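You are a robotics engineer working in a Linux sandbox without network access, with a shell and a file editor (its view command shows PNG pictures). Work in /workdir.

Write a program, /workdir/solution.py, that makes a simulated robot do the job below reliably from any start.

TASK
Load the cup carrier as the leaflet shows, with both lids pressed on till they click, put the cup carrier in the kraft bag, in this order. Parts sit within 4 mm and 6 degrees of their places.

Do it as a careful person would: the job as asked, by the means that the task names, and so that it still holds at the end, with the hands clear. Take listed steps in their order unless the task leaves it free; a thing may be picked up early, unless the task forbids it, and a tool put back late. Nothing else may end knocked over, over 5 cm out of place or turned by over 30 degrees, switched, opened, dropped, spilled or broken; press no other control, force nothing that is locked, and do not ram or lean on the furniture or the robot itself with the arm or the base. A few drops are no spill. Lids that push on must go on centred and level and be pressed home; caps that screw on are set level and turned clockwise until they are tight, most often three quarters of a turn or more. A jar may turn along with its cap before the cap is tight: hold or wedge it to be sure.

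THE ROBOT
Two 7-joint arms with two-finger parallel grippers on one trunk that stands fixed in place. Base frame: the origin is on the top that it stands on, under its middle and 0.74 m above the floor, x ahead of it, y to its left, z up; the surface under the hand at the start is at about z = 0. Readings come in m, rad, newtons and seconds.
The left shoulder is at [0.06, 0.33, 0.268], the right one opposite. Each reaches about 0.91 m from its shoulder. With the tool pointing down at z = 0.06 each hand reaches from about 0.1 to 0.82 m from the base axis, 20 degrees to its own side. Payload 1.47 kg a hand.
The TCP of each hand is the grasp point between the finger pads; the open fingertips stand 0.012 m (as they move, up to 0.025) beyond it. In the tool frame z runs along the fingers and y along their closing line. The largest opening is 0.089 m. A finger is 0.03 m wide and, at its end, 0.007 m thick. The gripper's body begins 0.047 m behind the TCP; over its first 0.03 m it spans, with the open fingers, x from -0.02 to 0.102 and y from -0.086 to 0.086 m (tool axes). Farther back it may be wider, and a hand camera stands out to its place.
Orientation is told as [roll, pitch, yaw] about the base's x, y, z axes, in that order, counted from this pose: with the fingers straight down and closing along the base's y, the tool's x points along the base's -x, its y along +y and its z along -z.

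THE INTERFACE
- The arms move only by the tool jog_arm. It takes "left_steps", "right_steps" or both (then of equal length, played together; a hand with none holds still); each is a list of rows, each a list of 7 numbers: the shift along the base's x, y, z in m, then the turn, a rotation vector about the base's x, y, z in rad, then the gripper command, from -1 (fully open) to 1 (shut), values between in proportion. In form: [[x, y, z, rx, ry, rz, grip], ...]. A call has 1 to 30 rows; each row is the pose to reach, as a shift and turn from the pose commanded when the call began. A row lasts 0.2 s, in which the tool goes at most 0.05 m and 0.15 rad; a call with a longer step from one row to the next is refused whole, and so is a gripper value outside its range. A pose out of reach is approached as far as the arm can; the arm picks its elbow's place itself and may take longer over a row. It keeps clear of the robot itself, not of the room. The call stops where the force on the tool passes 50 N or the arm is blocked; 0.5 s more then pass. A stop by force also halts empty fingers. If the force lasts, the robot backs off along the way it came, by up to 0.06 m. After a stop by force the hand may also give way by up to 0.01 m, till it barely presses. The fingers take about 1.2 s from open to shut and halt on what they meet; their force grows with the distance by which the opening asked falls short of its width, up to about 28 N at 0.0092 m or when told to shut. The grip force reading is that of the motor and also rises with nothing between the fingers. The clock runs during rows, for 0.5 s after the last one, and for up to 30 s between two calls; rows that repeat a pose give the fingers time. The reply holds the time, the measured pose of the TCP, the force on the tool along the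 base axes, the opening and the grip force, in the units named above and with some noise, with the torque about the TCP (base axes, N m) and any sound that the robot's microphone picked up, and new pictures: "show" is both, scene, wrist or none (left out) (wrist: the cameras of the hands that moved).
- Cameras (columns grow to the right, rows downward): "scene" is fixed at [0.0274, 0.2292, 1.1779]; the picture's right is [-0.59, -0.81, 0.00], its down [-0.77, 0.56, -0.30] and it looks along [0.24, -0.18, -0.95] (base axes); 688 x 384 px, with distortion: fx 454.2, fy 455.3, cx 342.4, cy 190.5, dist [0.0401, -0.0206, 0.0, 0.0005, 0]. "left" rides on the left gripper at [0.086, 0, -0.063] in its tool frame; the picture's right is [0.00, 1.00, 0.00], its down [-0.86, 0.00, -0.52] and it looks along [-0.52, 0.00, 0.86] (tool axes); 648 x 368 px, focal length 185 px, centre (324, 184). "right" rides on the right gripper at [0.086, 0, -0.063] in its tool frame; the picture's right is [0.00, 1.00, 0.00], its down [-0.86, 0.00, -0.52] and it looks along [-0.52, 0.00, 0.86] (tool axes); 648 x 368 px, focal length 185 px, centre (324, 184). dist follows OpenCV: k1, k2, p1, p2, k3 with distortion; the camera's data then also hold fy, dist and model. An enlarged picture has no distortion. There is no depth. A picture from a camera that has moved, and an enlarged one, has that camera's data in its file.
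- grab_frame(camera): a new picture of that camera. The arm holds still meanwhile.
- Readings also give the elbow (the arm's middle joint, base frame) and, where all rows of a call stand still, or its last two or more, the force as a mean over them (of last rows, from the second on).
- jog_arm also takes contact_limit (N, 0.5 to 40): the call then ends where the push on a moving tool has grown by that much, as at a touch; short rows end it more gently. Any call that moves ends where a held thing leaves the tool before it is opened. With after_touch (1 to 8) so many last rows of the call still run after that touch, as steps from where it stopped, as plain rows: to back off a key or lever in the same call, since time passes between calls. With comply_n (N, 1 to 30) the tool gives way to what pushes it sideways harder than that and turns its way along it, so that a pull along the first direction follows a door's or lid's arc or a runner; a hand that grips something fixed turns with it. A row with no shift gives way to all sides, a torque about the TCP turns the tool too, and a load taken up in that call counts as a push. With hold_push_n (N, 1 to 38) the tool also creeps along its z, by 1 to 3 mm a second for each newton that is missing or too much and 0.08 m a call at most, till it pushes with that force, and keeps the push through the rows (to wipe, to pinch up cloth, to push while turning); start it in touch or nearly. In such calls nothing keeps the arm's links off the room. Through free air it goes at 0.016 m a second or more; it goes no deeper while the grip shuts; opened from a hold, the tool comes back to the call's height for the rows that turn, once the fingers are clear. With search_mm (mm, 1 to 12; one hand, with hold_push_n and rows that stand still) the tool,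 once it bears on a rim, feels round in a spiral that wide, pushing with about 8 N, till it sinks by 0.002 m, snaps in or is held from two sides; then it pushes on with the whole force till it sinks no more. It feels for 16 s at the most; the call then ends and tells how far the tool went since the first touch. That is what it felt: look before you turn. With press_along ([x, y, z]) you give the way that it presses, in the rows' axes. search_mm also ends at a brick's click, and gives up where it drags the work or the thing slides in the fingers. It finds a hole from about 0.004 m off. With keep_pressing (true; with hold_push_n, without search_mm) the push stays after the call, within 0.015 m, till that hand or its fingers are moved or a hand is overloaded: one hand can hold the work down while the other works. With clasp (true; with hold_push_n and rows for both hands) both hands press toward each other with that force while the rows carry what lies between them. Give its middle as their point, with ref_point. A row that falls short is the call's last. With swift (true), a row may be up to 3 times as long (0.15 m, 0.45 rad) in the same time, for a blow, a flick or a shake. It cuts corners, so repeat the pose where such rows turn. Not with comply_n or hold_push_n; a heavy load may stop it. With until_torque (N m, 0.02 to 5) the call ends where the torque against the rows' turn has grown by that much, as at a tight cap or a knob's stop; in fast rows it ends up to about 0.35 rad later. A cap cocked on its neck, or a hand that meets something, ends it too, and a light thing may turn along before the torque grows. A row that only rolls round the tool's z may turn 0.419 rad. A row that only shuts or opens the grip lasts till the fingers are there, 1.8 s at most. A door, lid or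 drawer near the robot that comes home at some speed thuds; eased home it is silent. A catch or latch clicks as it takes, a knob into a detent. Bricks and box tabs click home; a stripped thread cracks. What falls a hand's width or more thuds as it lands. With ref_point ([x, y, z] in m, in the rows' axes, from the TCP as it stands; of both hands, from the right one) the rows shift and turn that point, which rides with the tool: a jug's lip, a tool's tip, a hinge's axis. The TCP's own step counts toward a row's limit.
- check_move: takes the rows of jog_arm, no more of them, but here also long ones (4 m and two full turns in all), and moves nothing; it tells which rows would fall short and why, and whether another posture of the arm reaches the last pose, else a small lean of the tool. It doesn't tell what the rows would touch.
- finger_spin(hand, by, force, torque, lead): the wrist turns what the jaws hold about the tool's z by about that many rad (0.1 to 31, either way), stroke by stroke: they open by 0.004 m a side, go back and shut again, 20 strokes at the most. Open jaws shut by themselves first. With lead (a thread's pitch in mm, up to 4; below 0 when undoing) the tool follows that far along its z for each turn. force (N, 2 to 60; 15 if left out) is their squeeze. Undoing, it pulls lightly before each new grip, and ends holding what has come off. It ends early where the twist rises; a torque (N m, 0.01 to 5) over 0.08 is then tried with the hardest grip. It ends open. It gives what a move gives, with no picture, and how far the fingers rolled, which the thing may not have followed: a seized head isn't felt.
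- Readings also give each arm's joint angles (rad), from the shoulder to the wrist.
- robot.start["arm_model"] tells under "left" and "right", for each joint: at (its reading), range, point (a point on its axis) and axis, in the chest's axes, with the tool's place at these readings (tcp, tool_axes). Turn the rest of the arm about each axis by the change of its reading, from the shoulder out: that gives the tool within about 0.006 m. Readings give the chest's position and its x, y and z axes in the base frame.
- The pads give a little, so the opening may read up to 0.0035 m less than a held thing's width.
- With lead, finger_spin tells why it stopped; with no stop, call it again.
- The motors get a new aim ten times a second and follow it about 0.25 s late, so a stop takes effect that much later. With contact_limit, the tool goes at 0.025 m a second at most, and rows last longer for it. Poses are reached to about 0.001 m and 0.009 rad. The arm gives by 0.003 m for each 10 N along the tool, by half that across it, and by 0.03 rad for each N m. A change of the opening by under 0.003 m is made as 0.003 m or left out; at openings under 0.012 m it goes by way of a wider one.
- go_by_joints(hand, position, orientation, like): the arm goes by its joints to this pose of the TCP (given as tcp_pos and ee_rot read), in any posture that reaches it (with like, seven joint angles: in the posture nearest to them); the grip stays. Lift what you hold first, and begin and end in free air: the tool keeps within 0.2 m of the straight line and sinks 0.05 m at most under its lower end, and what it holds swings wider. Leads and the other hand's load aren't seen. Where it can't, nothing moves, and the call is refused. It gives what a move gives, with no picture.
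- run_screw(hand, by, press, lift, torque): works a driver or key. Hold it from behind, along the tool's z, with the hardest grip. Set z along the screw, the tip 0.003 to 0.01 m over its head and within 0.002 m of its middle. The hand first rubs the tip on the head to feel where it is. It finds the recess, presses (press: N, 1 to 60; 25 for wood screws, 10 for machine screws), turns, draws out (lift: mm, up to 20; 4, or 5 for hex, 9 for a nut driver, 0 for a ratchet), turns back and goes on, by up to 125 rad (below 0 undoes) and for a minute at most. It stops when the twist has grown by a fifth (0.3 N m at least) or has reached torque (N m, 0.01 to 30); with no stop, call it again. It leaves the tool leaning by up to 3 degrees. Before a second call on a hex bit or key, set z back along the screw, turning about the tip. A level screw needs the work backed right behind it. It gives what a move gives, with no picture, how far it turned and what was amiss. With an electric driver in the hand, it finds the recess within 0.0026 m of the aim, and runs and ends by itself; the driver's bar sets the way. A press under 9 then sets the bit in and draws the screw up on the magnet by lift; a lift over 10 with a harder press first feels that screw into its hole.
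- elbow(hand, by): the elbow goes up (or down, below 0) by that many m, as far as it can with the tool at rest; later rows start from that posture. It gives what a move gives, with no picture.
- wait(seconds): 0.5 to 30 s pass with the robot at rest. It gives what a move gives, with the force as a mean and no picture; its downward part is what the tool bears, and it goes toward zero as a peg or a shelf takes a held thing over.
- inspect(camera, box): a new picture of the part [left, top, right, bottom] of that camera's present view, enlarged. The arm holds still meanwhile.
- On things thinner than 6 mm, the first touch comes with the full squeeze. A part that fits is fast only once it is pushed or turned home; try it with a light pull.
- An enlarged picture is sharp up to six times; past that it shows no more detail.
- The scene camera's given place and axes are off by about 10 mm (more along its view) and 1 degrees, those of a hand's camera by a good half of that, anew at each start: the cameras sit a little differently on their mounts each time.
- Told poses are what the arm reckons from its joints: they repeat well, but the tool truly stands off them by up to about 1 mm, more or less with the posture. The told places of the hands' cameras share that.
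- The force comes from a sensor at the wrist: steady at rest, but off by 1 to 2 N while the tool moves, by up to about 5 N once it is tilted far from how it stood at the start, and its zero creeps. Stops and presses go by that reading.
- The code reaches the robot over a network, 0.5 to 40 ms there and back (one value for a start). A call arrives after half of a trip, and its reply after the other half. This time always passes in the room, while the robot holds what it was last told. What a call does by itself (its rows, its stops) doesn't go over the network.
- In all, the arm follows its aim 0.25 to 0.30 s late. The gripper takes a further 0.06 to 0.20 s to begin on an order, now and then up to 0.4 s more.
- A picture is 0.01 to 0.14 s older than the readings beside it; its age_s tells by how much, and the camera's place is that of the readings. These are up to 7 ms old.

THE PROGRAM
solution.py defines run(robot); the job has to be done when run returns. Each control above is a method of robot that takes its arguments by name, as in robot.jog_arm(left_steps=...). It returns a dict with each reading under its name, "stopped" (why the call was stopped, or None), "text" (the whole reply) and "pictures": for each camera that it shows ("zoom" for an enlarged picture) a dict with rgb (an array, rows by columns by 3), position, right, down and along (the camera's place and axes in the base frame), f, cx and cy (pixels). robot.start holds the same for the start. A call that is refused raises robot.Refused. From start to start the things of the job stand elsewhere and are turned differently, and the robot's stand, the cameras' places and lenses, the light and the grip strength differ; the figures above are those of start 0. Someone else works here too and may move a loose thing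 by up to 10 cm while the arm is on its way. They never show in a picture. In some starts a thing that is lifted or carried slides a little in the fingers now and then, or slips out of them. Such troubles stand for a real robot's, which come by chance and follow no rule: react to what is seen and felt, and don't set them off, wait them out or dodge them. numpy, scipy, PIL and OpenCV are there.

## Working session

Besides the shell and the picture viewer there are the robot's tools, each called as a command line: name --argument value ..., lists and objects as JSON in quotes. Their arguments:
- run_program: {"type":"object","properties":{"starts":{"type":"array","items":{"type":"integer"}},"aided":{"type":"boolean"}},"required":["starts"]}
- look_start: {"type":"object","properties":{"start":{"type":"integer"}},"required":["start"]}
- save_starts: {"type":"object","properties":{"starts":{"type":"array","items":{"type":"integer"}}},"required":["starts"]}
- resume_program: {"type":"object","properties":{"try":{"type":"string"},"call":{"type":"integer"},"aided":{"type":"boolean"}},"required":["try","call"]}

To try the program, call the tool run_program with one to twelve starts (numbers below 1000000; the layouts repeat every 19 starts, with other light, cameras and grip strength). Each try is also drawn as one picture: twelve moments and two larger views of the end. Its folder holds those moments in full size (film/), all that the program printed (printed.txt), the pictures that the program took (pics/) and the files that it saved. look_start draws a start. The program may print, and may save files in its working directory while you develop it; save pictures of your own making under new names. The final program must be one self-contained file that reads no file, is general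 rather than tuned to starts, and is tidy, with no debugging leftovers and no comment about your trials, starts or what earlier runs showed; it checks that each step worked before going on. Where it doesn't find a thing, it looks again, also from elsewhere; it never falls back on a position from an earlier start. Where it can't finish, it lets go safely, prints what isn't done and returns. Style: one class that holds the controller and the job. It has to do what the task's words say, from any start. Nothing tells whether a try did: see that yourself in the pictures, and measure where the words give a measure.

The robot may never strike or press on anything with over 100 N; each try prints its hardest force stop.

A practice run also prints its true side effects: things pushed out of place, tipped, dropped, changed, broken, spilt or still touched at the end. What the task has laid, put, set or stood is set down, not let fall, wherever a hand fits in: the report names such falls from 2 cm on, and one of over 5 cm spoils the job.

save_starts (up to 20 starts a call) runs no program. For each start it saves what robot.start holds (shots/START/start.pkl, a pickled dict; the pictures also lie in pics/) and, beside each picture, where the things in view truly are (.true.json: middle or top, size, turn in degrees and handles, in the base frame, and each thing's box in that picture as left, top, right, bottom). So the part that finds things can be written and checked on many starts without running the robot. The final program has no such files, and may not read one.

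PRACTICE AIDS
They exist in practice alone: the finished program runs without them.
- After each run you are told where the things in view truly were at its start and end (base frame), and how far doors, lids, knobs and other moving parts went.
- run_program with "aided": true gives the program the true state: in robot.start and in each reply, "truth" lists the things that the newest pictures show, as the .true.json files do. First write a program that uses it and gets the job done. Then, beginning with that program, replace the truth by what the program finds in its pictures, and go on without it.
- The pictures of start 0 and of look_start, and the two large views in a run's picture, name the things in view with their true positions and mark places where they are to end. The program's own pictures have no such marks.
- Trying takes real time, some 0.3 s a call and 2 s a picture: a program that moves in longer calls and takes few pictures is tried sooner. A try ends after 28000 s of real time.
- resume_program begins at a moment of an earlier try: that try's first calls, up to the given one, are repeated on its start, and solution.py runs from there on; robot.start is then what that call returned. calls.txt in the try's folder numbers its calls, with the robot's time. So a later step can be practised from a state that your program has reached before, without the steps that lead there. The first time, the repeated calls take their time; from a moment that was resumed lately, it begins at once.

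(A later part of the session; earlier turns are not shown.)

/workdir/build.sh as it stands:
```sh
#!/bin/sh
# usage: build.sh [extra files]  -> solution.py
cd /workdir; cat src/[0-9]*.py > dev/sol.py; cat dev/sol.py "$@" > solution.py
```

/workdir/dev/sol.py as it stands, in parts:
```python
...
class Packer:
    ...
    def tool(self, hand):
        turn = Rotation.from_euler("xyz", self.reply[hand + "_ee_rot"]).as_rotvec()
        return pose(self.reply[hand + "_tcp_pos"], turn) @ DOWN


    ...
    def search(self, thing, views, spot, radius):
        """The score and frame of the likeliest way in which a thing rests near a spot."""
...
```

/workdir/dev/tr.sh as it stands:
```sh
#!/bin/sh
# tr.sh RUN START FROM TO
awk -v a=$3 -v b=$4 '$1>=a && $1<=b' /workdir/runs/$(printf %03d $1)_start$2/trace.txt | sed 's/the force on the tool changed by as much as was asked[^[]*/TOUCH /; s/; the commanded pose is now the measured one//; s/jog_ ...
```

run_program --starts '[46,40]' --aided true

```text
start 46: the program ran to its end; ended at 445 s after 320 calls; force stops 0; side effects: none; picture: runs/040_start46/film.png
truly, at the start (base frame, m): cup carrier middle [0.325, -0.205, 0.089], turned -54.0 degrees; black tea cup middle [0.21, 0.291, 0.058], turned 32.0 degrees; syrup vial middle [0.416, 0.217, 0.035], turned 80.0 degrees; green tea cup middle [0.306, -0.016, 0.058], turned 8.0 degrees; syrup vial middle [0.415, 0.124, 0.035], turned 33.0 degrees; paper-wrapped straw middle [0.272, 0.17, 0.08], turned -102.0 degrees; paper-wrapped straw middle [0.223, 0.181, 0.08], turned -102.0 degrees; napkin bundle middle [0.15, 0.197, 0.05], turned 168.0 degrees; sip lid middle [0.164, -0.001, 0.01], turned 160.0 degrees; sip lid middle [0.29, 0.079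, 0.01], turned -62.0 degrees; kraft bag middle [0.259, -0.46, 0.075]
truly, at the end (base frame, m): cup carrier middle [0.325, -0.205, 0.089], turned -54.0 degrees; black tea cup middle [0.211, 0.291, 0.058], turned 32.0 degrees; syrup vial middle [0.416, 0.217, 0.035], turned 80.0 degrees; green tea cup middle [0.307, -0.016, 0.058], turned 9.0 degrees; syrup vial middle [0.415, 0.124, 0.035], turned 33.0 degrees; paper-wrapped straw middle [0.272, 0.17, 0.08], turned -102.0 degrees; paper-wrapped straw middle [0.223, 0.181, 0.08], turned -102.0 degrees; napkin bundle middle [0.15, 0.197, 0.05], turned 168.0 degrees; sip lid middle [0.211, 0.291, 0.12], turned 16.0 degrees; sip lid middle [0.307, -0.016, 0.12], turned 123.0 degrees; kraft bag middle [0.259, -0.46, 0.075]
drop lid 0.22 110
find again lid 113
hand over True 162
drop lid 0.18 198
find again lid 202
drop lid 0.14 234
find again lid 238
hand over True 294

start 40: the program ran to its end; ended at 486 s after 369 calls; force stops 0; side effects: none; picture: runs/040_start40/film.png
truly, at the start (base frame, m): cup carrier middle [0.355, 0.156, 0.089], turned 92.0 degrees; black tea cup middle [0.358, 0.468, 0.058], turned -86.0 degrees; syrup vial middle [0.149, 0.658, 0.035], turned 158.0 degrees; green tea cup middle [0.271, 0.47, 0.058], turned -2.0 degrees; syrup vial middle [0.083, 0.692, 0.035], turned 158.0 degrees; paper-wrapped straw middle [0.19, 0.447, 0.08], turned -117.0 degrees; paper-wrapped straw middle [0.145, 0.469, 0.08], turned -117.0 degrees; napkin bundle middle [0.078, 0.503, 0.05], turned 153.0 degrees; sip lid middle [0.236, 0.059, 0.01], turned -91.0 degrees; sip lid middle [0.146, 0.244, 0.01], turned 157.0 degrees; kraft bag middle [0.259, -0.11, 0.075]
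truly, at the end (base frame, m): cup carrier middle [0.355, 0.156, 0.089], turned 92.0 degrees; black tea cup middle [0.357, 0.464, 0.058], turned -85.0 degrees; syrup vial middle [0.149, 0.658, 0.035], turned 158.0 degrees; green tea cup middle [0.27, 0.469, 0.058], turned -2.0 degrees; syrup vial middle [0.083, 0.692, 0.035], turned 158.0 degrees; paper-wrapped straw middle [0.19, 0.447, 0.08], turned -117.0 degrees; paper-wrapped straw middle [0.145, 0.469, 0.08], turned -117.0 degrees; napkin bundle middle [0.078, 0.503, 0.05], turned 153.0 degrees; sip lid middle [0.357, 0.464, 0.12], turned -176.0 degrees; sip lid middle [0.27, 0.469, 0.12], turned 179.0 degrees; kraft bag middle [0.258, -0.11, 0.075]
drop lid 0.24 127
find again lid 130
drop lid 0.1 162
find again lid 166
drop lid 0.19 198
find again lid 202
drop lid 0.19 234
find again lid 238
drop lid 0.23 307
find again lid 310
```

```bash
cd /workdir && dev/tr.sh 40 46 100 320
```

```text
 102   144    fit#5 zoom lid q 0.71 n 121 d [-0.  -0.  -1.1] [ 0. -0.  0.] err [-0.6 -0.8 -1.1] tilt 0.0/0
 106   148    fit#10 zoom lid q 0.73 n 125 d [0.1 0.3 0.5] [0. 0. 0.] err [-0.4 -0.4  0.5] tilt 0.0/0
 110   161 FORCED DROP lid [292.1  54.1 222.3]
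 111   162    jog_arm None ['heard: thud'] [260.6  59.6 254.7] [0.5, 0.1, -0.1] 0.0664
 113   165   MISSING ['lid']
 113   165 FIND AGAIN lid
 133   181   snap#1 search lid
 133   181   search 0.82 (array([238.6,  89.1,  19.7]), '180') 10s
 133   181   found True [-50.9  10.8  19.7] err [-0.4  0.1 -0.3] tilt 180.0/180 [([0.164, -0.001, 0.01], 0), ([0.239, 0.089, 0.01], 180)]
 133   181   snap#2 advance lid
 133   181 TAKE lid left lean 0 margins 1.00 1.00 [238.6  89.1  19.7] -> False
 138   199    fit#18 zoom lid q 0.80 n 81 d [0.  0.6 0.8] [-0. -0. -0.] err [-0.7 -0.1  0.5] tilt 180.0/180
 142   202    fit#21 zoom lid q 0.81 n 85 d [-0.1  0.1  0.4] [0. 0. 0.] err [-0.4  0.1  0.1] tilt 180.0/180
 145   209 HAND OVER
 149   214    fit#22 HELD lid q 0.48 d [ 0.2 -0.1  0.1] [-0.  -0.3  0. ] err [-0.  -0.3  0.1] tilt 89.6/90
 156   223    fit#23 zoom lid q 0.71 n 125 d [-0.7 -0.2 -0.5] [ 0.3 -0.  -0.2] err [-0.7 -0.5 -0.4] tilt 89.8/90
 162   236   passed True 0.0524
 162   236   snap#3 advance lid
 162   236 PUT lid cup width 0.0524
 166   240    fit#29 zoom cup q 0.89 n 183 d [ 0.1 -0.  -0.2] [0. 0. 0.] err [-0.5  0.  -0.7] tilt 0.0/0
 167   240    fit#30 HELD lid q 0.51 d [ 0.9 -0.1  0.2] [-0.   0.8  0. ] err [-0.3  0.7  0.8] tilt 0.8/0
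 171   243    fit#35 zoom cup q 0.78 n 116 d [-0.2  0.4  1. ] [-0.   0.   0.1] err [-0.8 -0.   0.5] tilt 0.0/0
 172   243    fit#36 HELD lid q 0.52 d [ 0.  -0.1  0.2] [0.  0.3 0. ] err [-0.5  0.3 -0.1] tilt 0.5/1
 179   252    jog_arm None ['heard: snap'] [307.6 -15.2 143.2] [-4.7, -4.4, 21.3] 0.0524
 186   259    fit#41 zoom lid q 0.72 n 125 d [ 0.2 -0.1  0.3] [ 0.7 -0.1 -0. ] err [-0.9  0.1  0.3] tilt 0.7/0
 186   259   done [  0.2   0.1 110.3] lean 0.7
 186   259   snap#4 advance lid
 186   259 TAKE lid right lean 9 margins 1.00 0.69 [163.3  -1.4   0. ] -> cup
 191   267    fit#44 zoom lid q 0.78 n 123 d [-0.2 -0.1 -1.4] [ 0. -0. -0.] err [-1.  -1.3 -1.4] tilt 0.0/0
 195   271    fit#47 zoom lid q 0.74 n 127 d [-0.1 -0.1 -0.2] [ 0. -0. -0.] err [-0.9 -1.3 -0.2] tilt 0.0/0
 198   277 FORCED DROP lid [162.8  -2.1 182.1]
 199   279    jog_arm None ['heard: thud'] [142.9 -26.4 216.1] [-0.5, 0.1, 0.2] 0.0669
 201   281   MISSING ['lid']
 202   282 FIND AGAIN lid
 222   299   snap#5 search lid
 222   299   search 0.70 (array([170.3, -24. ,  -0. ]), '0') 9s
 222   299   found True [  7.1 -21.8  -0. ] err [-0.7 -1.  -0. ] tilt 0.0/0 [([0.171, -0.023, 0.01], 0), ([0.307, -0.016, 0.12], 0)]
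 222   299   snap#6 advance lid
 222   299 TAKE lid right lean 9 margins 1.00 0.69 [170.3 -24.   -0. ] -> cup
 227   320    fit#51 zoom lid q 0.77 n 123 d [ 0.   0.  -0.5] [ 0. -0. -0.] err [-0.7 -0.6 -0.5] tilt 0.0/0
 231   323    fit#53 zoom lid q 0.71 n 127 d [ 0.1 -0.1  0.1] [-0. -0. -0.] err [-0.6 -1.   0.1] tilt 0.0/0
 234   330 FORCED DROP lid [170.4 -23.7 142.6]
 235   331    jog_arm None ['heard: thud'] [160.8   6.6 176.3] [0.1, -0.5, -0.2] 0.0669
 237   333   MISSING ['lid']
 238   335 FIND AGAIN lid
 258   350   snap#7 search lid
 258   350   search 0.89 (array([229.6,  31.4,  19.7]), '180') 10s
 258   350   found True [59.2 55.4 19.7] err [-1.4 -0.6 -0.3] tilt 180.0/180 [([0.231, 0.032, 0.01], 180), ([0.307, -0.016, 0.12], 0)]
 258   350   snap#8 advance lid
 258   350 TAKE lid right lean 9 margins 1.00 1.00 [229.6  31.4  19.7] -> False
 263   370    fit#59 zoom lid q 0.86 n 85 d [ 0.3 -0.5 -0.1] [0. 0. 0.] err [-1.1 -0.4 -0.4] tilt 180.0/180
 267   373    fit#62 zoom lid q 0.85 n 87 d [-0.1  0.1  0.2] [-0. -0. -0.] err [-0.8 -1.  -0.1] tilt 180.0/180
 270   380 HAND OVER
 271   380   REFUSED go_by_joints it found no way there; nothing moved
 273   382   REFUSED go_by_joints it found no way there; nothing moved
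 278   386    fit#63 HELD lid q 0.86 d [ 0.6  0.2 -1. ] [ 0.  -0.2 -0. ] err [-0.5 -1.   0.2] tilt 89.7/90
 288   403    fit#64 zoom lid q 0.59 n 125 d [ 0.2  1.2 -0.2] [-1.   0.   0.8] err [-0.3  0.3 -0. ] tilt 90.7/90
 294   415   passed True 0.0529
 294   415   snap#9 advance lid
 294   415 PUT lid cup width 0.0529
 298   420    fit#68 zoom cup q 0.73 n 170 d [-0.  0.  0.] [-0. -0. -0.] err [-0.  -0.5 -0.5] tilt 0.0/0
 299   420    fit#69 HELD lid q 0.51 d [0.2 0.1 0.8] [ 0.  -0.4 -0. ] err [-0.5 -0.   0.2] tilt 0.4/1
 303   423    fit#73 zoom cup q 0.77 n 106 d [ 0.  -0.2  0.7] [-0.  -0.   0.1] err [ 0.3 -0.7  0.2] tilt 0.0/0
 304   423    fit#74 HELD lid q 0.55 d [ 0.4 -0.  -0. ] [0.  0.1 0. ] err [-0.5  0.1  0.4] tilt 0.2/1
 311   432    jog_arm None ['heard: snap'] [211.3 291.3 143.1] [-5.3, -0.2, 20.8] 0.0529
 318   439    fit#77 zoom lid q 0.71 n 123 d [0.2 0.6 0.1] [ 0.2 -0.1 -0. ] err [0.2 0.1 0.1] tilt 0.2/0
 318   439   done [  0.2   0.7 110.1] lean 0.2
```

View /workdir/runs/040_start46/film.png

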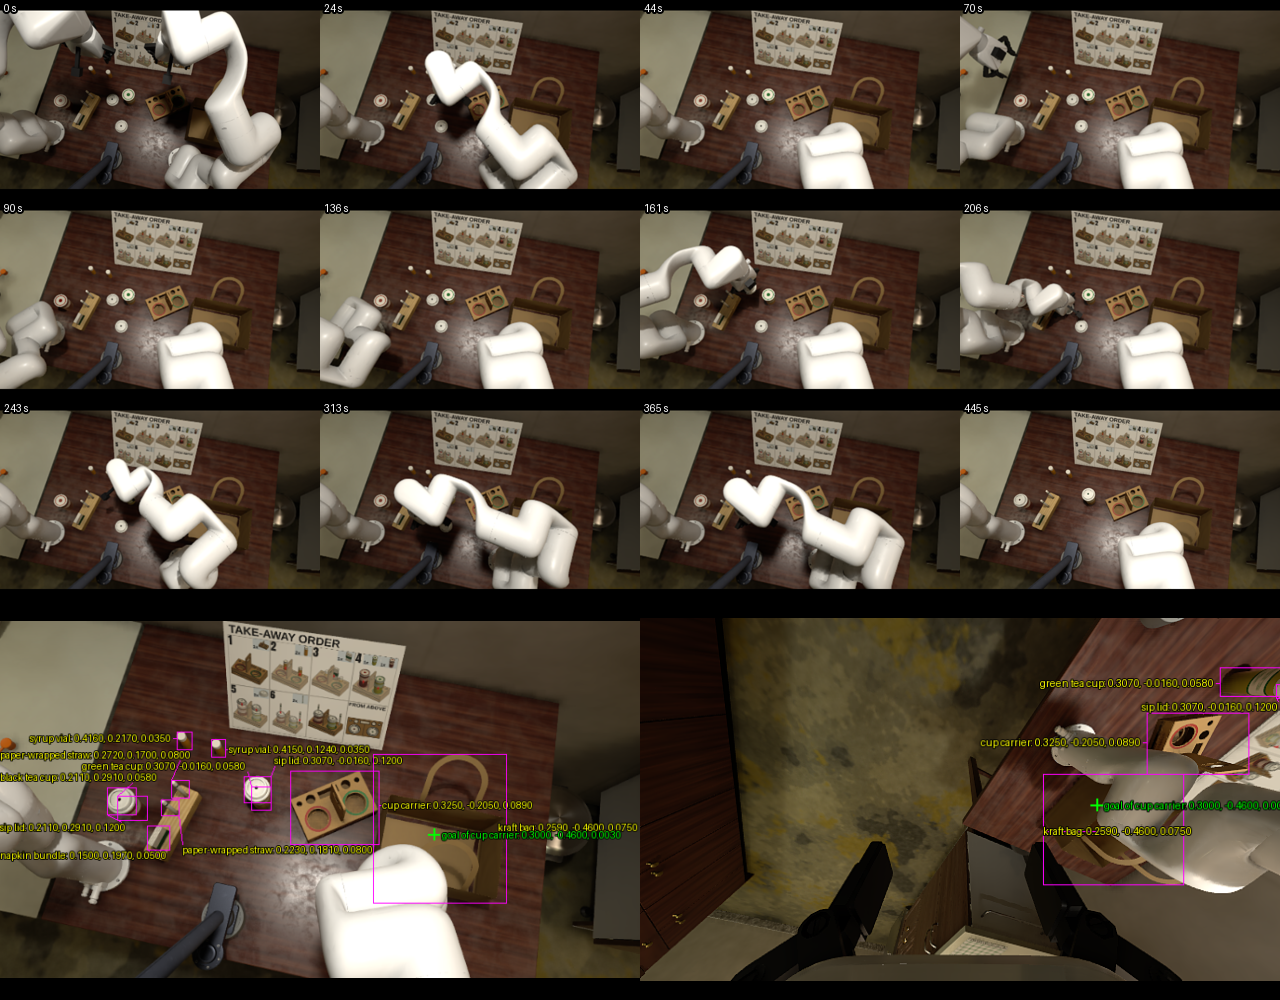

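```bash
cd /workdir && cat > /tmp/x3.py <<'EOF'


KINDS = ('napkin', 'straw')
EOF
./build.sh dev/trace.py dev/drop.py /tmp/x3.py
```

```text
(no output)
```

run_program --starts '[43,47,48,49]' --aided true

```text
start 43: the program ran to its end; ended at 756 s after 604 calls; force stops 0; side effects: none; picture: runs/041_start43/film.png
truly, at the start (base frame, m): cup carrier middle [0.347, -0.094, 0.089], turned -12.0 degrees; black tea cup middle [0.41, 0.303, 0.058], turned -78.0 degrees; syrup vial middle [0.353, 0.425, 0.035], turned 5.0 degrees; green tea cup middle [0.205, 0.323, 0.058], turned -161.0 degrees; syrup vial middle [0.111, 0.11, 0.035], turned -77.0 degrees; paper-wrapped straw middle [0.315, 0.193, 0.08], turned -94.0 degrees; paper-wrapped straw middle [0.265, 0.196, 0.08], turned -94.0 degrees; napkin bundle middle [0.19, 0.202, 0.05], turned 176.0 degrees; sip lid middle [0.2, 0.068, 0.01], turned 85.0 degrees; sip lid middle [0.335, 0.081, 0.01], turned -120.0 degrees; kraft bag middle [0.259, -0.41, 0.075]
truly, at the end (base frame, m): cup carrier middle [0.256, -0.411, 0.089], turned -91.0 degrees; black tea cup middle [0.238, -0.359, 0.07], turned 101.0 degrees; syrup vial middle [0.292, -0.461, 0.047], turned -130.0 degrees; green tea cup middle [0.238, -0.462, 0.07], turned 108.0 degrees; syrup vial middle [0.293, -0.362, 0.047], turned 86.0 degrees; paper-wrapped straw middle [0.295, -0.332, 0.087], turned 74.0 degrees; paper-wrapped straw middle [0.291, -0.491, 0.087], turned -78.0 degrees; napkin bundle middle [0.292, -0.411, 0.057], turned 89.0 degrees; sip lid middle [0.238, -0.359, 0.132], turned 101.0 degrees; sip lid middle [0.238, -0.462, 0.132], turned -90.0 degrees; kraft bag middle [0.256, -0.412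, 0.075]
drop napkin 0.19 168
find again napkin 171
shifted napkin 225
drop straw 0.23 404
find again straw 407
drop straw 0.09 471
find again straw 475

start 47: the program ran to its end; ended at 411 s after 257 calls; force stops 0; side effects: none; picture: runs/041_start47/film.png
truly, at the start (base frame, m): cup carrier middle [0.32, -0.163, 0.089], turned -18.0 degrees; black tea cup middle [0.13, 0.096, 0.058], turned 106.0 degrees; syrup vial middle [0.466, 0.288, 0.035], turned -145.0 degrees; green tea cup middle [0.272, 0.108, 0.058], turned 107.0 degrees; syrup vial middle [0.485, 0.233, 0.035], turned -135.0 degrees; paper-wrapped straw middle [0.317, 0.228, 0.08], turned -90.0 degrees; paper-wrapped straw middle [0.267, 0.228, 0.08], turned -90.0 degrees; napkin bundle middle [0.192, 0.228, 0.05], turned -180.0 degrees; sip lid middle [0.352, 0.336, 0.01], turned -130.0 degrees; sip lid middle [0.027, 0.226, 0.01], turned 107.0 degrees; kraft bag middle [0.259, -0.41, 0.075]
truly, at the end (base frame, m): cup carrier middle [0.32, -0.164, 0.089], turned -18.0 degrees; black tea cup middle [0.13, 0.096, 0.058], turned 106.0 degrees; syrup vial middle [0.377, -0.144, 0.047], turned -156.0 degrees; green tea cup middle [0.272, 0.108, 0.058], turned 107.0 degrees; syrup vial middle [0.284, -0.114, 0.047], turned -48.0 degrees; paper-wrapped straw middle [0.317, 0.228, 0.08], turned -90.0 degrees; paper-wrapped straw middle [0.267, 0.228, 0.08], turned -90.0 degrees; napkin bundle middle [0.212, 0.106, 0.007], turned -172.0 degrees; sip lid middle [0.352, 0.336, 0.01], turned -130.0 degrees; sip lid middle [0.027, 0.226, 0.01], turned 107.0 degrees; kraft bag middle [0.259, -0.41, 0.075]
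drop napkin 0.17 171
find again napkin 175
push napkin 195
find again napkin 205
push napkin 225
find again napkin 235
push napkin 255
Stopped, since no hand can bring a napkin to its place. Not in place: napkin, cup, cup, lid, lid, straw, straw, carrier.

start 48: the program ran to its end; ended at 280 s after 197 calls; force stops 0; side effects: none; picture: runs/041_start48/film.png
truly, at the start (base frame, m): cup carrier middle [0.189, -0.148, 0.089], turned 74.0 degrees; black tea cup middle [0.345, -0.001, 0.058], turned 6.0 degrees; syrup vial middle [0.166, 0.313, 0.035], turned 154.0 degrees; green tea cup middle [0.413, 0.236, 0.058], turned 28.0 degrees; syrup vial middle [0.106, 0.05, 0.035], turned 164.0 degrees; paper-wrapped straw middle [0.293, 0.249, 0.08], turned -85.0 degrees; paper-wrapped straw middle [0.243, 0.245, 0.08], turned -85.0 degrees; napkin bundle middle [0.168, 0.238, 0.05], turned -175.0 degrees; sip lid middle [0.326, 0.11, 0.01], turned 15.0 degrees; sip lid middle [0.396, 0.383, 0.01], turned -28.0 degrees; kraft bag middle [0.259, -0.41, 0.075]
truly, at the end (base frame, m): cup carrier middle [0.19, -0.149, 0.089], turned 74.0 degrees; black tea cup middle [0.345, -0.001, 0.058], turned 6.0 degrees; syrup vial middle [0.141, -0.186, 0.047], turned -27.0 degrees; green tea cup middle [0.413, 0.236, 0.058], turned 28.0 degrees; syrup vial middle [0.168, -0.092, 0.047], turned -167.0 degrees; paper-wrapped straw middle [0.293, 0.249, 0.08], turned -85.0 degrees; paper-wrapped straw middle [0.243, 0.245, 0.08], turned -85.0 degrees; napkin bundle middle [0.043, 0.243, 0.045], turned -15.0 degrees; sip lid middle [0.326, 0.11, 0.01], turned 15.0 degrees; sip lid middle [0.396, 0.383, 0.01], turned -28.0 degrees; kraft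 bag middle [0.259, -0.41, 0.075]
drop napkin 0.19 172
find again napkin 175
push napkin 195
Stopped, since no hand can bring a napkin to its place. Not in place: napkin, cup, cup, lid, lid, straw, straw, carrier.

start 49: the program ran to its end; ended at 276 s after 193 calls; force stops 0; side effects: none; picture: runs/041_start49/film.png
truly, at the start (base frame, m): cup carrier middle [0.228, 0.077, 0.089], turned -47.0 degrees; black tea cup middle [0.245, 0.263, 0.058], turned 172.0 degrees; syrup vial middle [0.437, 0.378, 0.035], turned -9.0 degrees; green tea cup middle [0.373, 0.624, 0.058], turned -21.0 degrees; syrup vial middle [0.018, 0.601, 0.035], turned -83.0 degrees; paper-wrapped straw middle [0.35, 0.42, 0.08], turned -108.0 degrees; paper-wrapped straw middle [0.302, 0.435, 0.08], turned -108.0 degrees; napkin bundle middle [0.231, 0.458, 0.05], turned 162.0 degrees; sip lid middle [0.347, 0.337, 0.01], turned -175.0 degrees; sip lid middle [0.352, 0.246, 0.01], turned 175.0 degrees; kraft bag middle [0.259, -0.21, 0.075]
truly, at the end (base frame, m): cup carrier middle [0.229, 0.076, 0.089], turned -47.0 degrees; black tea cup middle [0.245, 0.263, 0.058], turned 172.0 degrees; syrup vial middle [0.222, 0.137, 0.047], turned 4.0 degrees; green tea cup middle [0.373, 0.624, 0.058], turned -21.0 degrees; syrup vial middle [0.289, 0.066, 0.047], turned 142.0 degrees; paper-wrapped straw middle [0.35, 0.42, 0.08], turned -108.0 degrees; paper-wrapped straw middle [0.302, 0.435, 0.08], turned -108.0 degrees; napkin bundle middle [0.283, 0.396, 0.025], turned 163.0 degrees; sip lid middle [0.347, 0.337, 0.01], turned -175.0 degrees; sip lid middle [0.352, 0.246, 0.01], turned 175.0 degrees; kraft bag middle [0.259, -0.21, 0.075]
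find again napkin 171
push napkin 191
Stopped, since no hand can bring a napkin to its place. Not in place: napkin, cup, cup, lid, lid, straw, straw, carrier.
```

```bash
cd /workdir; dev/tr.sh 41 49 150 200; echo; dev/tr.sh 41 48 165 200; echo; dev/tr.sh 41 47 165 260
```

```text
 152   197    stop row 10 (left hand): TOUCH [] [222.1 137.9  91.1] [0.3, 0.1, 0.8] 0.0221
 157   201    fit#39 zoom vial q 0.73 n 45 d [ 0.9 -0.4  0.6] [ 0.2 -0.6  0. ] err [1.2 2.  0.6] tilt 0.7/0
 157   201   done [-47.9  36.8  12.6] lean 0.7
 157   201   snap#2 advance napkin
 157   201 TAKE napkin left lean 34 margins 0.57 0.34 [230.5 458.8   4.8] -> carrier
 162   208    fit#43 zoom napkin q 0.85 n 41 d [-0.1 -0.2 -0.7] [-0.1  0.1 -0.1] err [-1.3  1.3 -0.9] tilt 0.3/0
 166   211    fit#47 zoom napkin q 0.84 n 41 d [-0.2 -0.7  1. ] [-0.6  0.  -0. ] err [-1.2  0.6  0. ] tilt 0.6/0
 170   223    stop row 23 (left hand): the held thing left the tool ['heard: thud'] [270.2 386.1 288.3] [0.4, 0.1, 0.1] 0.0361
 170   223   MISSING ['napkin']
 171   224 FIND AGAIN napkin
 191   241   snap#3 search napkin
 191   241   search 0.57 (array([242.6, 415.8,  23.8]), '90') 4s
 191   241   found True [-25.9  34.4  23.8] err [ 0.  -0.  -0.9] tilt 89.7/90 [([0.283, 0.396, 0.025], 90)]
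 191   241   snap#4 advance napkin
 191   241 PUSH napkin

 168   220    fit#39 zoom napkin q 0.73 n 41 d [-0.2  0.5  0.5] [0.1 0.  0. ] err [ 0.5  0.1 -0.5] tilt 0.6/0
 172   234 FORCED DROP napkin [181.4 187.3 191.1]
 173   235    jog_arm None ['heard: thud'] [171.5 211.4 295.6] [0.8, 0.2, -1.9] 0.0648
 175   237   MISSING ['napkin']
 175   237 FIND AGAIN napkin
 195   255   snap#3 search napkin
 195   255   search 0.77 (array([ 43. , 242.3,  -0. ]), '0') 5s
 195   255   found True [-125.5    3.7   -4.5] err [-0.  -0.7 -0. ] tilt 0.0/180 [([0.043, 0.243, 0.045], 180)]
 195   255   snap#4 advance napkin
 195   255 PUSH napkin

 167   211    fit#50 zoom napkin q 0.67 n 41 d [-0.7  0.6  0.3] [ 0.3 -0.2  0. ] err [-0.1 -0.5 -0.2] tilt 0.7/0
 171   225 FORCED DROP napkin [213.5 141.6 170.7]
 172   226    jog_arm None ['heard: thud'] [191.4 160.  273.8] [0.1, 0.5, 0.7] 0.0645
 174   228   MISSING ['napkin']
 175   229 FIND AGAIN napkin
 195   246   snap#3 search napkin
 195   246   search 0.64 (array([221.1,  46.5,   7. ]), '90') 4s
 195   246   found True [  52.3 -113.7    7. ] err [ 0.7  0.1 -0. ] tilt 90.0/90 [([0.214, 0.091, 0.007], 90)]
 195   246   snap#4 advance napkin
 195   246 PUSH napkin
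 201   284    fit#55 zoom napkin q 0.59 n 40 d [0.1 0.6 0.3] [ 0.   0.  -0.6] err [0.  0.2 0.3] tilt 90.0/90
 203   289    stop row 7 (left hand): TOUCH [] [214.9  36.4  31.9] [0.2, 0.7, 0.5] 0.0
 204   291   MISSING ['napkin']
 205   293 FIND AGAIN napkin
 225   309   snap#5 search napkin
 225   309   search 0.71 (array([220.1,  56.4,   7. ]), '90') 5s
 225   309   found True [ -0.4 -40.4  -0. ] err [-0.  -0.1 -0. ] tilt 90.0/90 [([0.214, 0.101, 0.007], 90)]
 225   309   snap#6 advance napkin
 225   309 PUSH napkin
 231   350    fit#60 zoom napkin q 0.57 n 42 d [-0.   0.7  0.2] [0.  0.  0.5] err [-0.3 -0.3  0.2] tilt 90.0/90
 233   356    stop row 6 (left hand): TOUCH [] [240.5  46.   31.3] [0.2, 0.6, 0.3] 0.0
 234   357   MISSING ['napkin']
 235   359 FIND AGAIN napkin
 255   375   snap#7 search napkin
 255   375   search 0.60 (array([218.1,  61.4,   4.6]), '91') 5s
 255   375   found True [ 23.1 -38.1  -2.4] err [-0.1  0.  -2.8] tilt 90.6/90 [([0.212, 0.106, 0.007], 90)]
 255   375   snap#8 advance napkin
 255   375 PUSH napkin
```

View /workdir/runs/041_start49/film.png

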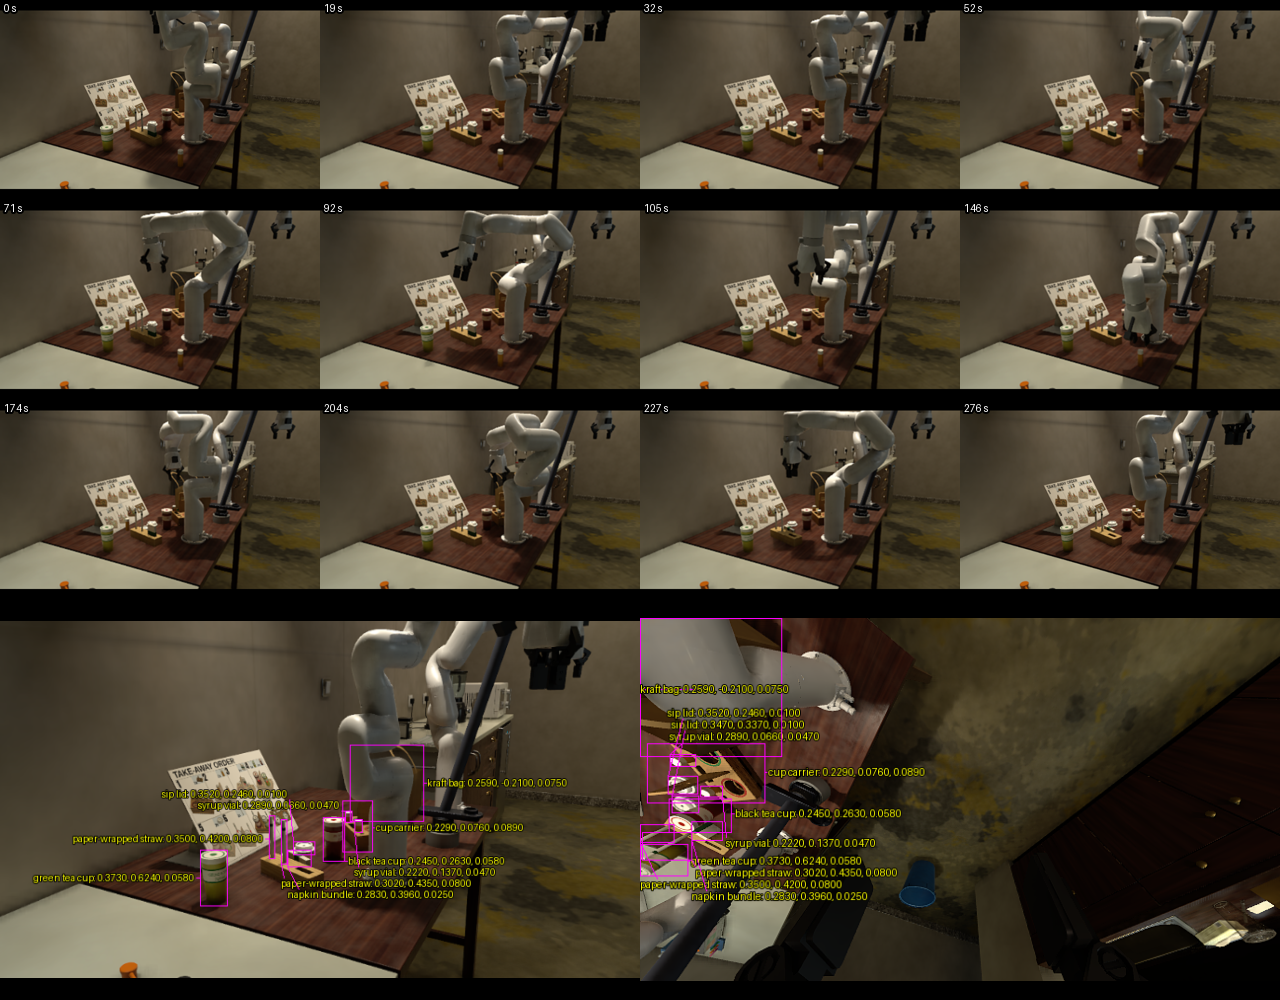

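```bash
cd /workdir && for d in runs/0[2-4]*; do if [ -f $d/trace.txt ]; then grep -B12 "left the tool" $d/trace.txt | grep -E "TAKE|PUT|left the tool" | tail -3 | sed "s|^|$d |" | cut -c1-170; fi; done; cat dev/mc.py dev/fake.py dev/par.sh; python3 -c "import mujoco" ; pip list 2>/dev/null | head -30
```

```text
runs/020_start6  111   141 PUT vial carrier width 0.0220
runs/020_start6  127   156 TAKE carrier left tilt 0 margins 1.00 1.00 [320.9 -68.7  -0.4]
runs/020_start6  142   185    jog_arm stopped in row 10 (left hand): the held thing left the tool; the commanded pose is now the measured one [] [330.2 -57.7 366.9] [0.1,
runs/020_start7  188   219 TAKE cup left tilt 0 margins 1.00 0.90 [366.8 242.9  -0. ]
runs/020_start7  212   245 TAKE cup left tilt 0 margins 1.00 0.90 [303.7 235.3   0. ]
runs/020_start7  227   262    jog_arm stopped in row 5 (left hand): the held thing left the tool; the commanded pose is now the measured one [] [303.3 235.2 194.2] [-0.5,
runs/020_start9  111   141 PUT vial carrier width 0.0220
runs/020_start9  128   156 TAKE vial left tilt 17 margins 1.00 0.95 [484.4 232.8   0. ]
runs/020_start9  144   173    jog_arm stopped in row 5 (left hand): the held thing left the tool; the commanded pose is now the measured one [] [484.4 232.4 169.7] [0.0, 
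runs/023_start2  219   264 TAKE cup left lean 0 margins 1.00 0.94 [357.6 468.1   0. ] -> carrier
runs/023_start2  234   281 PUT cup carrier width 0.0588
runs/023_start2  235   283    go_by_joints stopped (left hand): the held thing left the tool; the commanded pose is now the measured one ['heard: thud'] [361.8 414.1 317.
runs/033_start6  267   356 PUT napkin carrier width 0.0464
runs/033_start6  284   372 TAKE cup left lean 0 margins 1.00 0.96 [285.1 233.1  -0. ] -> carrier
runs/033_start6  299   389    jog_arm stopped in row 10 (left hand): the held thing left the tool; the commanded pose is now the measured one ['heard: thud'] [285.  232.9
runs/034_start24   96   114 TAKE vial left lean 17 margins 1.00 0.95 [353.6 425.1   0. ] -> carrier
runs/034_start24  111   154    jog_arm stopped in row 7 (left hand): the held thing left the tool; the commanded pose is now the measured one [] [353.2 425.1 203.7] [0.1,
runs/034_start34  258   311    jog_arm stopped in row 10 (left hand): the held thing left the tool; the commanded pose is now the measured one ['heard: thud'] [210.8 574.
runs/034_start34  447   506 TAKE carrier left lean 0 margins 1.00 1.00 [263.8  39.7  -0. ] -> bag
runs/034_start34  462   520    jog_arm stopped in row 5 (left hand): the held thing left the tool; the commanded pose is now the measured one [] [266.5  25.  265.1] [0.0,
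runs/036_start24  365   409 TAKE straw left lean 0 margins 1.00 1.00 [265.9 194.9   5.1] -> carrier
runs/036_start24  380   426 PUT straw carrier width 0.0097
runs/036_start24  381   428    go_by_joints stopped (left hand): the held thing left the tool; the commanded pose is now the measured one ['heard: thud'] [350.7  88.7 382
runs/036_start6  192   266 TAKE carrier left lean 0 margins 1.00 1.00 [320.4 -68.3  -0. ] -> None
runs/036_start6  207   298    jog_arm stopped in row 5 (left hand): the held thing left the tool; the commanded pose is now the measured one [] [330.1 -57.  259.2] [0.0, 
runs/038_start40  366   536 PUT napkin carrier width 0.0468
runs/038_start40  385   553 TAKE cup left lean 0 margins 1.00 0.98 [358.6 467.   -0. ] -> carrier
runs/038_start40  397   568    jog_arm stopped in row 6 (left hand): the held thing left the tool; the commanded pose is now the measured one [] [358.4 467.2 209.3] [-0.3
runs/041_start49  139   186 PUT vial carrier width 0.0221
runs/041_start49  157   201 TAKE napkin left lean 34 margins 0.57 0.34 [230.5 458.8   4.8] -> carrier
runs/041_start49  170   223    jog_arm stopped in row 23 (left hand): the held thing left the tool; the commanded pose is now the measured one ['heard: thud'] [270.2 386.
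import sys,time,os; sys.path.insert(0,'dev')
from fake import *; from sol import *
KIND=os.environ.get('KIND','cup'); N=int(os.environ.get('N',2)); FULL=os.environ.get('FULL')
def show(p):
    return p.thing.kind[:3]+' %s%.0f/%.0f %.1f/%.1f'%(p.hand[0],np.degrees(lean(p.pick.tool@DOWN)),np.degrees(lean(p.place.tool@DOWN)),p.pick.margin,p.place.margin)
def scene(n,k,j):
    rng=np.random.default_rng([n,k,j])
    c=Packer(Fake(n)); c.things=truths(load(n)['truth'])
    c.ground = Delaunay(np.vstack([moved(thing.frame, SKINS[thing.kind])[:, :2] for thing in c.things if thing.kind != "leaflet"]))
    m=0
    while True:
        x=c.undone()[0]
        if x.kind==KIND:
            if m==k: break
            m+=1
        s=c.seats(x)[0]; x.base,x.place=s.base,s.place
    o=x.frame[:3,3]*[1,1,0]; x.base=None
    sol=[s for t in c.things if t is not x for s in placed(t.frame,SOLIDS[t.kind])]+[s for arm in c.arms.values() for s in placed(pose(arm.shoulder*[1,1,0]),[post(0.065,0,0.4)])]+[block((-0.15,0.05),(-0.05,0.05),(0,0.3))]
    while True:
        a=rng.uniform(0,2*np.pi); b=rng.uniform(0,2*np.pi); r=rng.uniform(0.02,0.11)
        x.place=pose(o+r*np.array([np.cos(b),np.sin(b),0]),Z*a)@FALLEN[KIND][0][0]
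        if distance(moved(x.frame,SKINS[KIND]),sol).min()>0: return c,x
if __name__=='__main__':
  for n in sys.argv[1:]:
    ks=[int(n.split(':')[1])] if ':' in n else range(1 if KIND=='napkin' else 2); n=int(n.split(':')[0])
    for k in ks:
      for j in range(N):
        t=time.time(); c,x=scene(n,k,j); o=[]
        if not FULL:
            P=list(c.picks(x)); p=c.plan(x,c.seats(x),P)
            o.append('%d picks %.2f'%(len(P),max([q[2].margin for q in P],default=0))+(' '+show(p) if p else ' nodirect' if P else ' NOPICK'))
        else:
          for _ in range(6):
            if c.seated(x): break
            p=c.next_move(x)
            if not p:
                p=c.plan_push(x)
                if not p: o.append('NONE'); break
                o.append('PUSH %s%.0f %.1f %s'%(p.hand[0],np.degrees(lean(p.station.tool@DOWN)),p.station.margin,p.shift[:2])); x.place=pose(p.shift)@x.place; continue
            c.working=p.hand; p.thing.base=p.seat.base; p.thing.frame=p.place.tool@np.linalg.inv(p.way.tool)
            o.append(show(p) if p.seat.base else 'SHIFT %s'%show(p))
        print(n,k,j,' | '.join(o),round(time.time()-t),flush=True)
import pickle,sys,json,numpy as np
sys.path.insert(0,'/workdir/dev')
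np.set_printoptions(precision=3,suppress=True,linewidth=200)
class Fake:
    class Refused(Exception): pass
    def __init__(s,n): s.start=pickle.load(open(f'/workdir/shots/{n}/start.pkl','rb'))
def load(n): return pickle.load(open(f'/workdir/data/s{n}.pkl','rb'))
def truths(T):
    import sol
    K={'cup carrier':'carrier','black tea cup':'cup','green tea cup':'cup','syrup vial':'vial','paper-wrapped straw':'straw','napkin bundle':'napkin','sip lid':'lid','kraft bag':'bag','leaflet':'leaflet','straw stand':'stand'}
    out=[]
    for t in T:
        if t['name'] not in K: continue
        k=K[t['name']]
        if k=='bag':
            c=np.array(t['corners']); d=c[2]-c[1]; f=sol.pose((*c.mean(0)[:2],0),sol.Z*np.arctan2(d[1],d[0]))
        else: f=sol.pose((*t['centre'][:2],t['foot_top_z'][0]),sol.Z*np.radians(t['yaw']))
        if not any(o.kind==k and np.linalg.norm(o.frame[:2,3]-f[:2,3])<0.02 for o in out):
            out.append(sol.Thing(k,f,colour={'black':'red','green':'green'}.get(t['name'][:5])))
    return out
def views(D,tags='ab'):
    import sol
    return [sol.View(e['hand'],e['pic'],e['tool'],sol.placed(e['tool'],sol.fingers(sol.OPEN)),sol.MAST) for e in D['log'] if e['tag'] in tags]
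def overlay(c,view,things,box=None,scale=1,gam=0.7,reach=0.002):
    import sol,cv2
    im=(255*(view.rgb[:,:,::-1]/255.)**gam).astype(np.uint8); o=np.zeros(2)
    if box is not None: o=np.array(box[:2]); im=im[box[1]:box[3],box[0]:box[2]]
    im=cv2.resize(im,None,fx=scale,fy=scale,interpolation=cv2.INTER_CUBIC)
    for t in things:
        for v,e in c.sightings(t,[view]):
            e=sol.turned(t.frame,e); px,_=c.project(v,e['point']); m,con,ef=c.match(v,e,reach)
            for p,mm,cc,f in zip(px,m,con,ef):
                ok=cc>0.15 and abs(mm)<max(0.8,0.0008*np.linalg.norm(f))
                cv2.circle(im,tuple(np.rint(((p-o+0.5)*scale-0.5)*16).astype(int)),20,(0,255,0) if ok else (255,0,255),-1,cv2.LINE_AA,4)
    return im
def sheet(ims,n,out='/tmp/o.png'):
    import cv2
    H=max(i.shape[0] for i in ims);W=max(i.shape[1] for i in ims)
    l=[cv2.copyMakeBorder(i,0,H-i.shape[0],0,W-i.shape[1],cv2.BORDER_CONSTANT) for i in ims]
    while len(l)%n: l.append(np.zeros_like(l[0]))
    cv2.imwrite(out,np.vstack([np.hstack(l[i:i+n]) for i in range(0,len(l),n)]))
def fits(run,start='*'):
    import sol,glob
    F=pickle.load(open(glob.glob(f'/workdir/runs/{int(run):03d}_start{start}')[0]+'/fits.pkl','rb'))
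    for f in F:
        v=sol.View.__new__(sol.View); v.__dict__.update(f['view']); f['view']=old(v)
    return F
def restore(f,c=None,key='before'):
    import sol
    c=c or sol.Packer(Fake(0)); c.mounts=f['mounts']; c.things=[sol.Thing(k,fr) for k,fr,me in f['state'] if not me]
    t=sol.Thing(f['kind'],f[key]); c.things.append(t); return c,t

def snap(run,start,i):
    import sol
    from types import SimpleNamespace
    S=pickle.load(open(f'/workdir/runs/{int(run):03d}_start{start}/snaps.pkl','rb'))[i]
    r=Fake(0); r.start=S['start']; c=sol.Packer(r)
    c.things=[sol.Thing(k,p,None,col) for k,p,b,col in S['things']]
    for t,(k,p,b,col) in zip(c.things,S['things']): t.base=None if b is None else c.things[b]
    c.reply,c.mounts,c.opening,c.working=S['reply'],S['mounts'],S['opening'],S['working']
    if S['held'] is not None: c.held=c.things[S['held']]; c.way=SimpleNamespace(**S['way'])
    if S['ground'] is not None: c.ground=sol.Delaunay(S['ground'])
    c.failures,c.hover=S['failures'],S['hover']
    if 'views' in S:
        V=[]
        for d in S['views']:
            v=sol.View.__new__(sol.View); v.__dict__.update(d); V.append(old(v))
        S['views']=V
    return c,S

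def old(v):
    import sol
    if not hasattr(v,'jaws'): v.jaws=v.fingers; v.body=sol.MAST
    return v
#!/bin/sh
export OMP_NUM_THREADS=1 OPENBLAS_NUM_THREADS=1
cd /workdir; python3 $1 0 1 2 3 4 5 6 7 8 9 > /tmp/a.txt 2>&1 &  python3 $1 10 11 12 13 14 15 16 17 18 > /tmp/b.txt 2>&1; wait; cat /tmp/a.txt /tmp/b.txt
```

```bash
cd /workdir && cat > /tmp/t9.py <<'EOF'
import glob,re,numpy as np
for f in sorted(glob.glob('runs/0[3-9]*/trace.txt')):
    if '039' in f: continue
    L=open(f).read().split('\n'); pend=None
    for l in L:
        m=re.search(r'FORCED DROP (\w+) \[(.*)\]',l)
        if m: pend=('F',m[1],np.array(m[2].split(),float))
        m=re.search(r'left the tool.*\] \[([-\d. ]+)\] \[',l)
        if m and not pend: pend=('R','?',np.array(m[1].split(),float))
        m=re.search(r'FIND AGAIN (\w+)',l)
        if m: kind=m[1]
        m=re.search(r'found (\w+).*?(\[\(.*\)\]|\[\])$',l)
        if m and pend:
            T=eval(m[2]); 
            if T:
                t=min(T,key=lambda t:np.hypot(*(np.array(t[0][:2])*1e3-pend[2][:2]))-(200 if t[1] else 0))
                print(f[5:16],pend[0],kind,'h %3.0f'%pend[2][2],'dist %3.0f'%np.hypot(*(np.array(t[0][:2])*1e3-pend[2][:2])),'z',t[0][2],'tilt',t[1],m[1])
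            pend=None
EOF
python3 /tmp/t9.py | sort -k3,3 -s
```

```text
034_start34 R carrier h 265 dist  13 z 0.089 tilt 0 True
036_start6/ R carrier h 259 dist  15 z 0.089 tilt 0 True
033_start6/ R cup h 287 dist  27 z 0.026 tilt 86 True
034_start34 R cup h 306 dist   9 z 0.058 tilt 0 True
038_start40 R cup h 209 dist   7 z 0.058 tilt 0 True
038_start40 F cup h 191 dist  92 z 0.026 tilt 86 True
038_start45 F cup h 172 dist  72 z 0.026 tilt 86 True
038_start45 F cup h 172 dist  28 z 0.058 tilt 0 True
038_start46 F cup h 179 dist  78 z 0.026 tilt 86 True
038_start46 F cup h 226 dist 106 z 0.026 tilt 86 True
036_start24 R lid h 257 dist   6 z 0.01 tilt 0 True
038_start40 F lid h 149 dist  22 z 0.01 tilt 0 True
038_start40 F lid h 228 dist  35 z 0.01 tilt 180 True
038_start45 F lid h 164 dist  62 z 0.01 tilt 180 True
038_start46 F lid h 163 dist  16 z 0.01 tilt 180 True
040_start40 F lid h 244 dist 198 z 0.01 tilt 0 True
040_start40 F lid h  98 dist   2 z 0.01 tilt 0 True
040_start40 F lid h 186 dist   8 z 0.01 tilt 0 True
040_start40 F lid h 186 dist  11 z 0.01 tilt 0 True
040_start40 F lid h 230 dist  11 z 0.06 tilt 0 True
040_start46 F lid h 222 dist  64 z 0.01 tilt 180 True
040_start46 F lid h 182 dist  22 z 0.01 tilt 0 True
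040_start46 F lid h 143 dist  82 z 0.01 tilt 180 True
038_start40 F napkin h 189 dist 162 z 0.007 tilt 90 True
038_start43 F napkin h 134 dist  14 z 0.061 tilt 59 False
038_start45 F napkin h 190 dist  49 z 0.033 tilt 123 True
038_start46 F napkin h 147 dist   1 z 0.05 tilt 0 True
041_start43 F napkin h 191 dist  49 z 0.033 tilt 123 True
041_start47 F napkin h 171 dist  51 z 0.007 tilt 90 True
041_start48 F napkin h 191 dist 149 z 0.045 tilt 180 True
041_start49 R napkin h 288 dist  16 z 0.025 tilt 90 True
036_start24 R straw h 383 dist  60 z 0.005 tilt 90 True
041_start43 F straw h 228 dist  84 z 0.005 tilt 90 True
041_start43 F straw h  94 dist 109 z 0.005 tilt 90 True
034_start24 R vial h 204 dist  69 z 0.011 tilt 90 True
038_start40 F vial h 192 dist  47 z 0.011 tilt 90 True
038_start40 F vial h  98 dist  41 z 0.011 tilt 90 True
038_start43 F vial h 179 dist  33 z 0.011 tilt 90 True
038_start43 F vial h 211 dist  51 z 0.011 tilt 90 True
038_start45 F vial h 105 dist  52 z 0.011 tilt 90 True
038_start45 F vial h 206 dist  25 z 0.011 tilt 90 True
038_start46 F vial h 179 dist 176 z 0.011 tilt 90 True
038_start46 F vial h 181 dist  84 z 0.011 tilt 90 True
```

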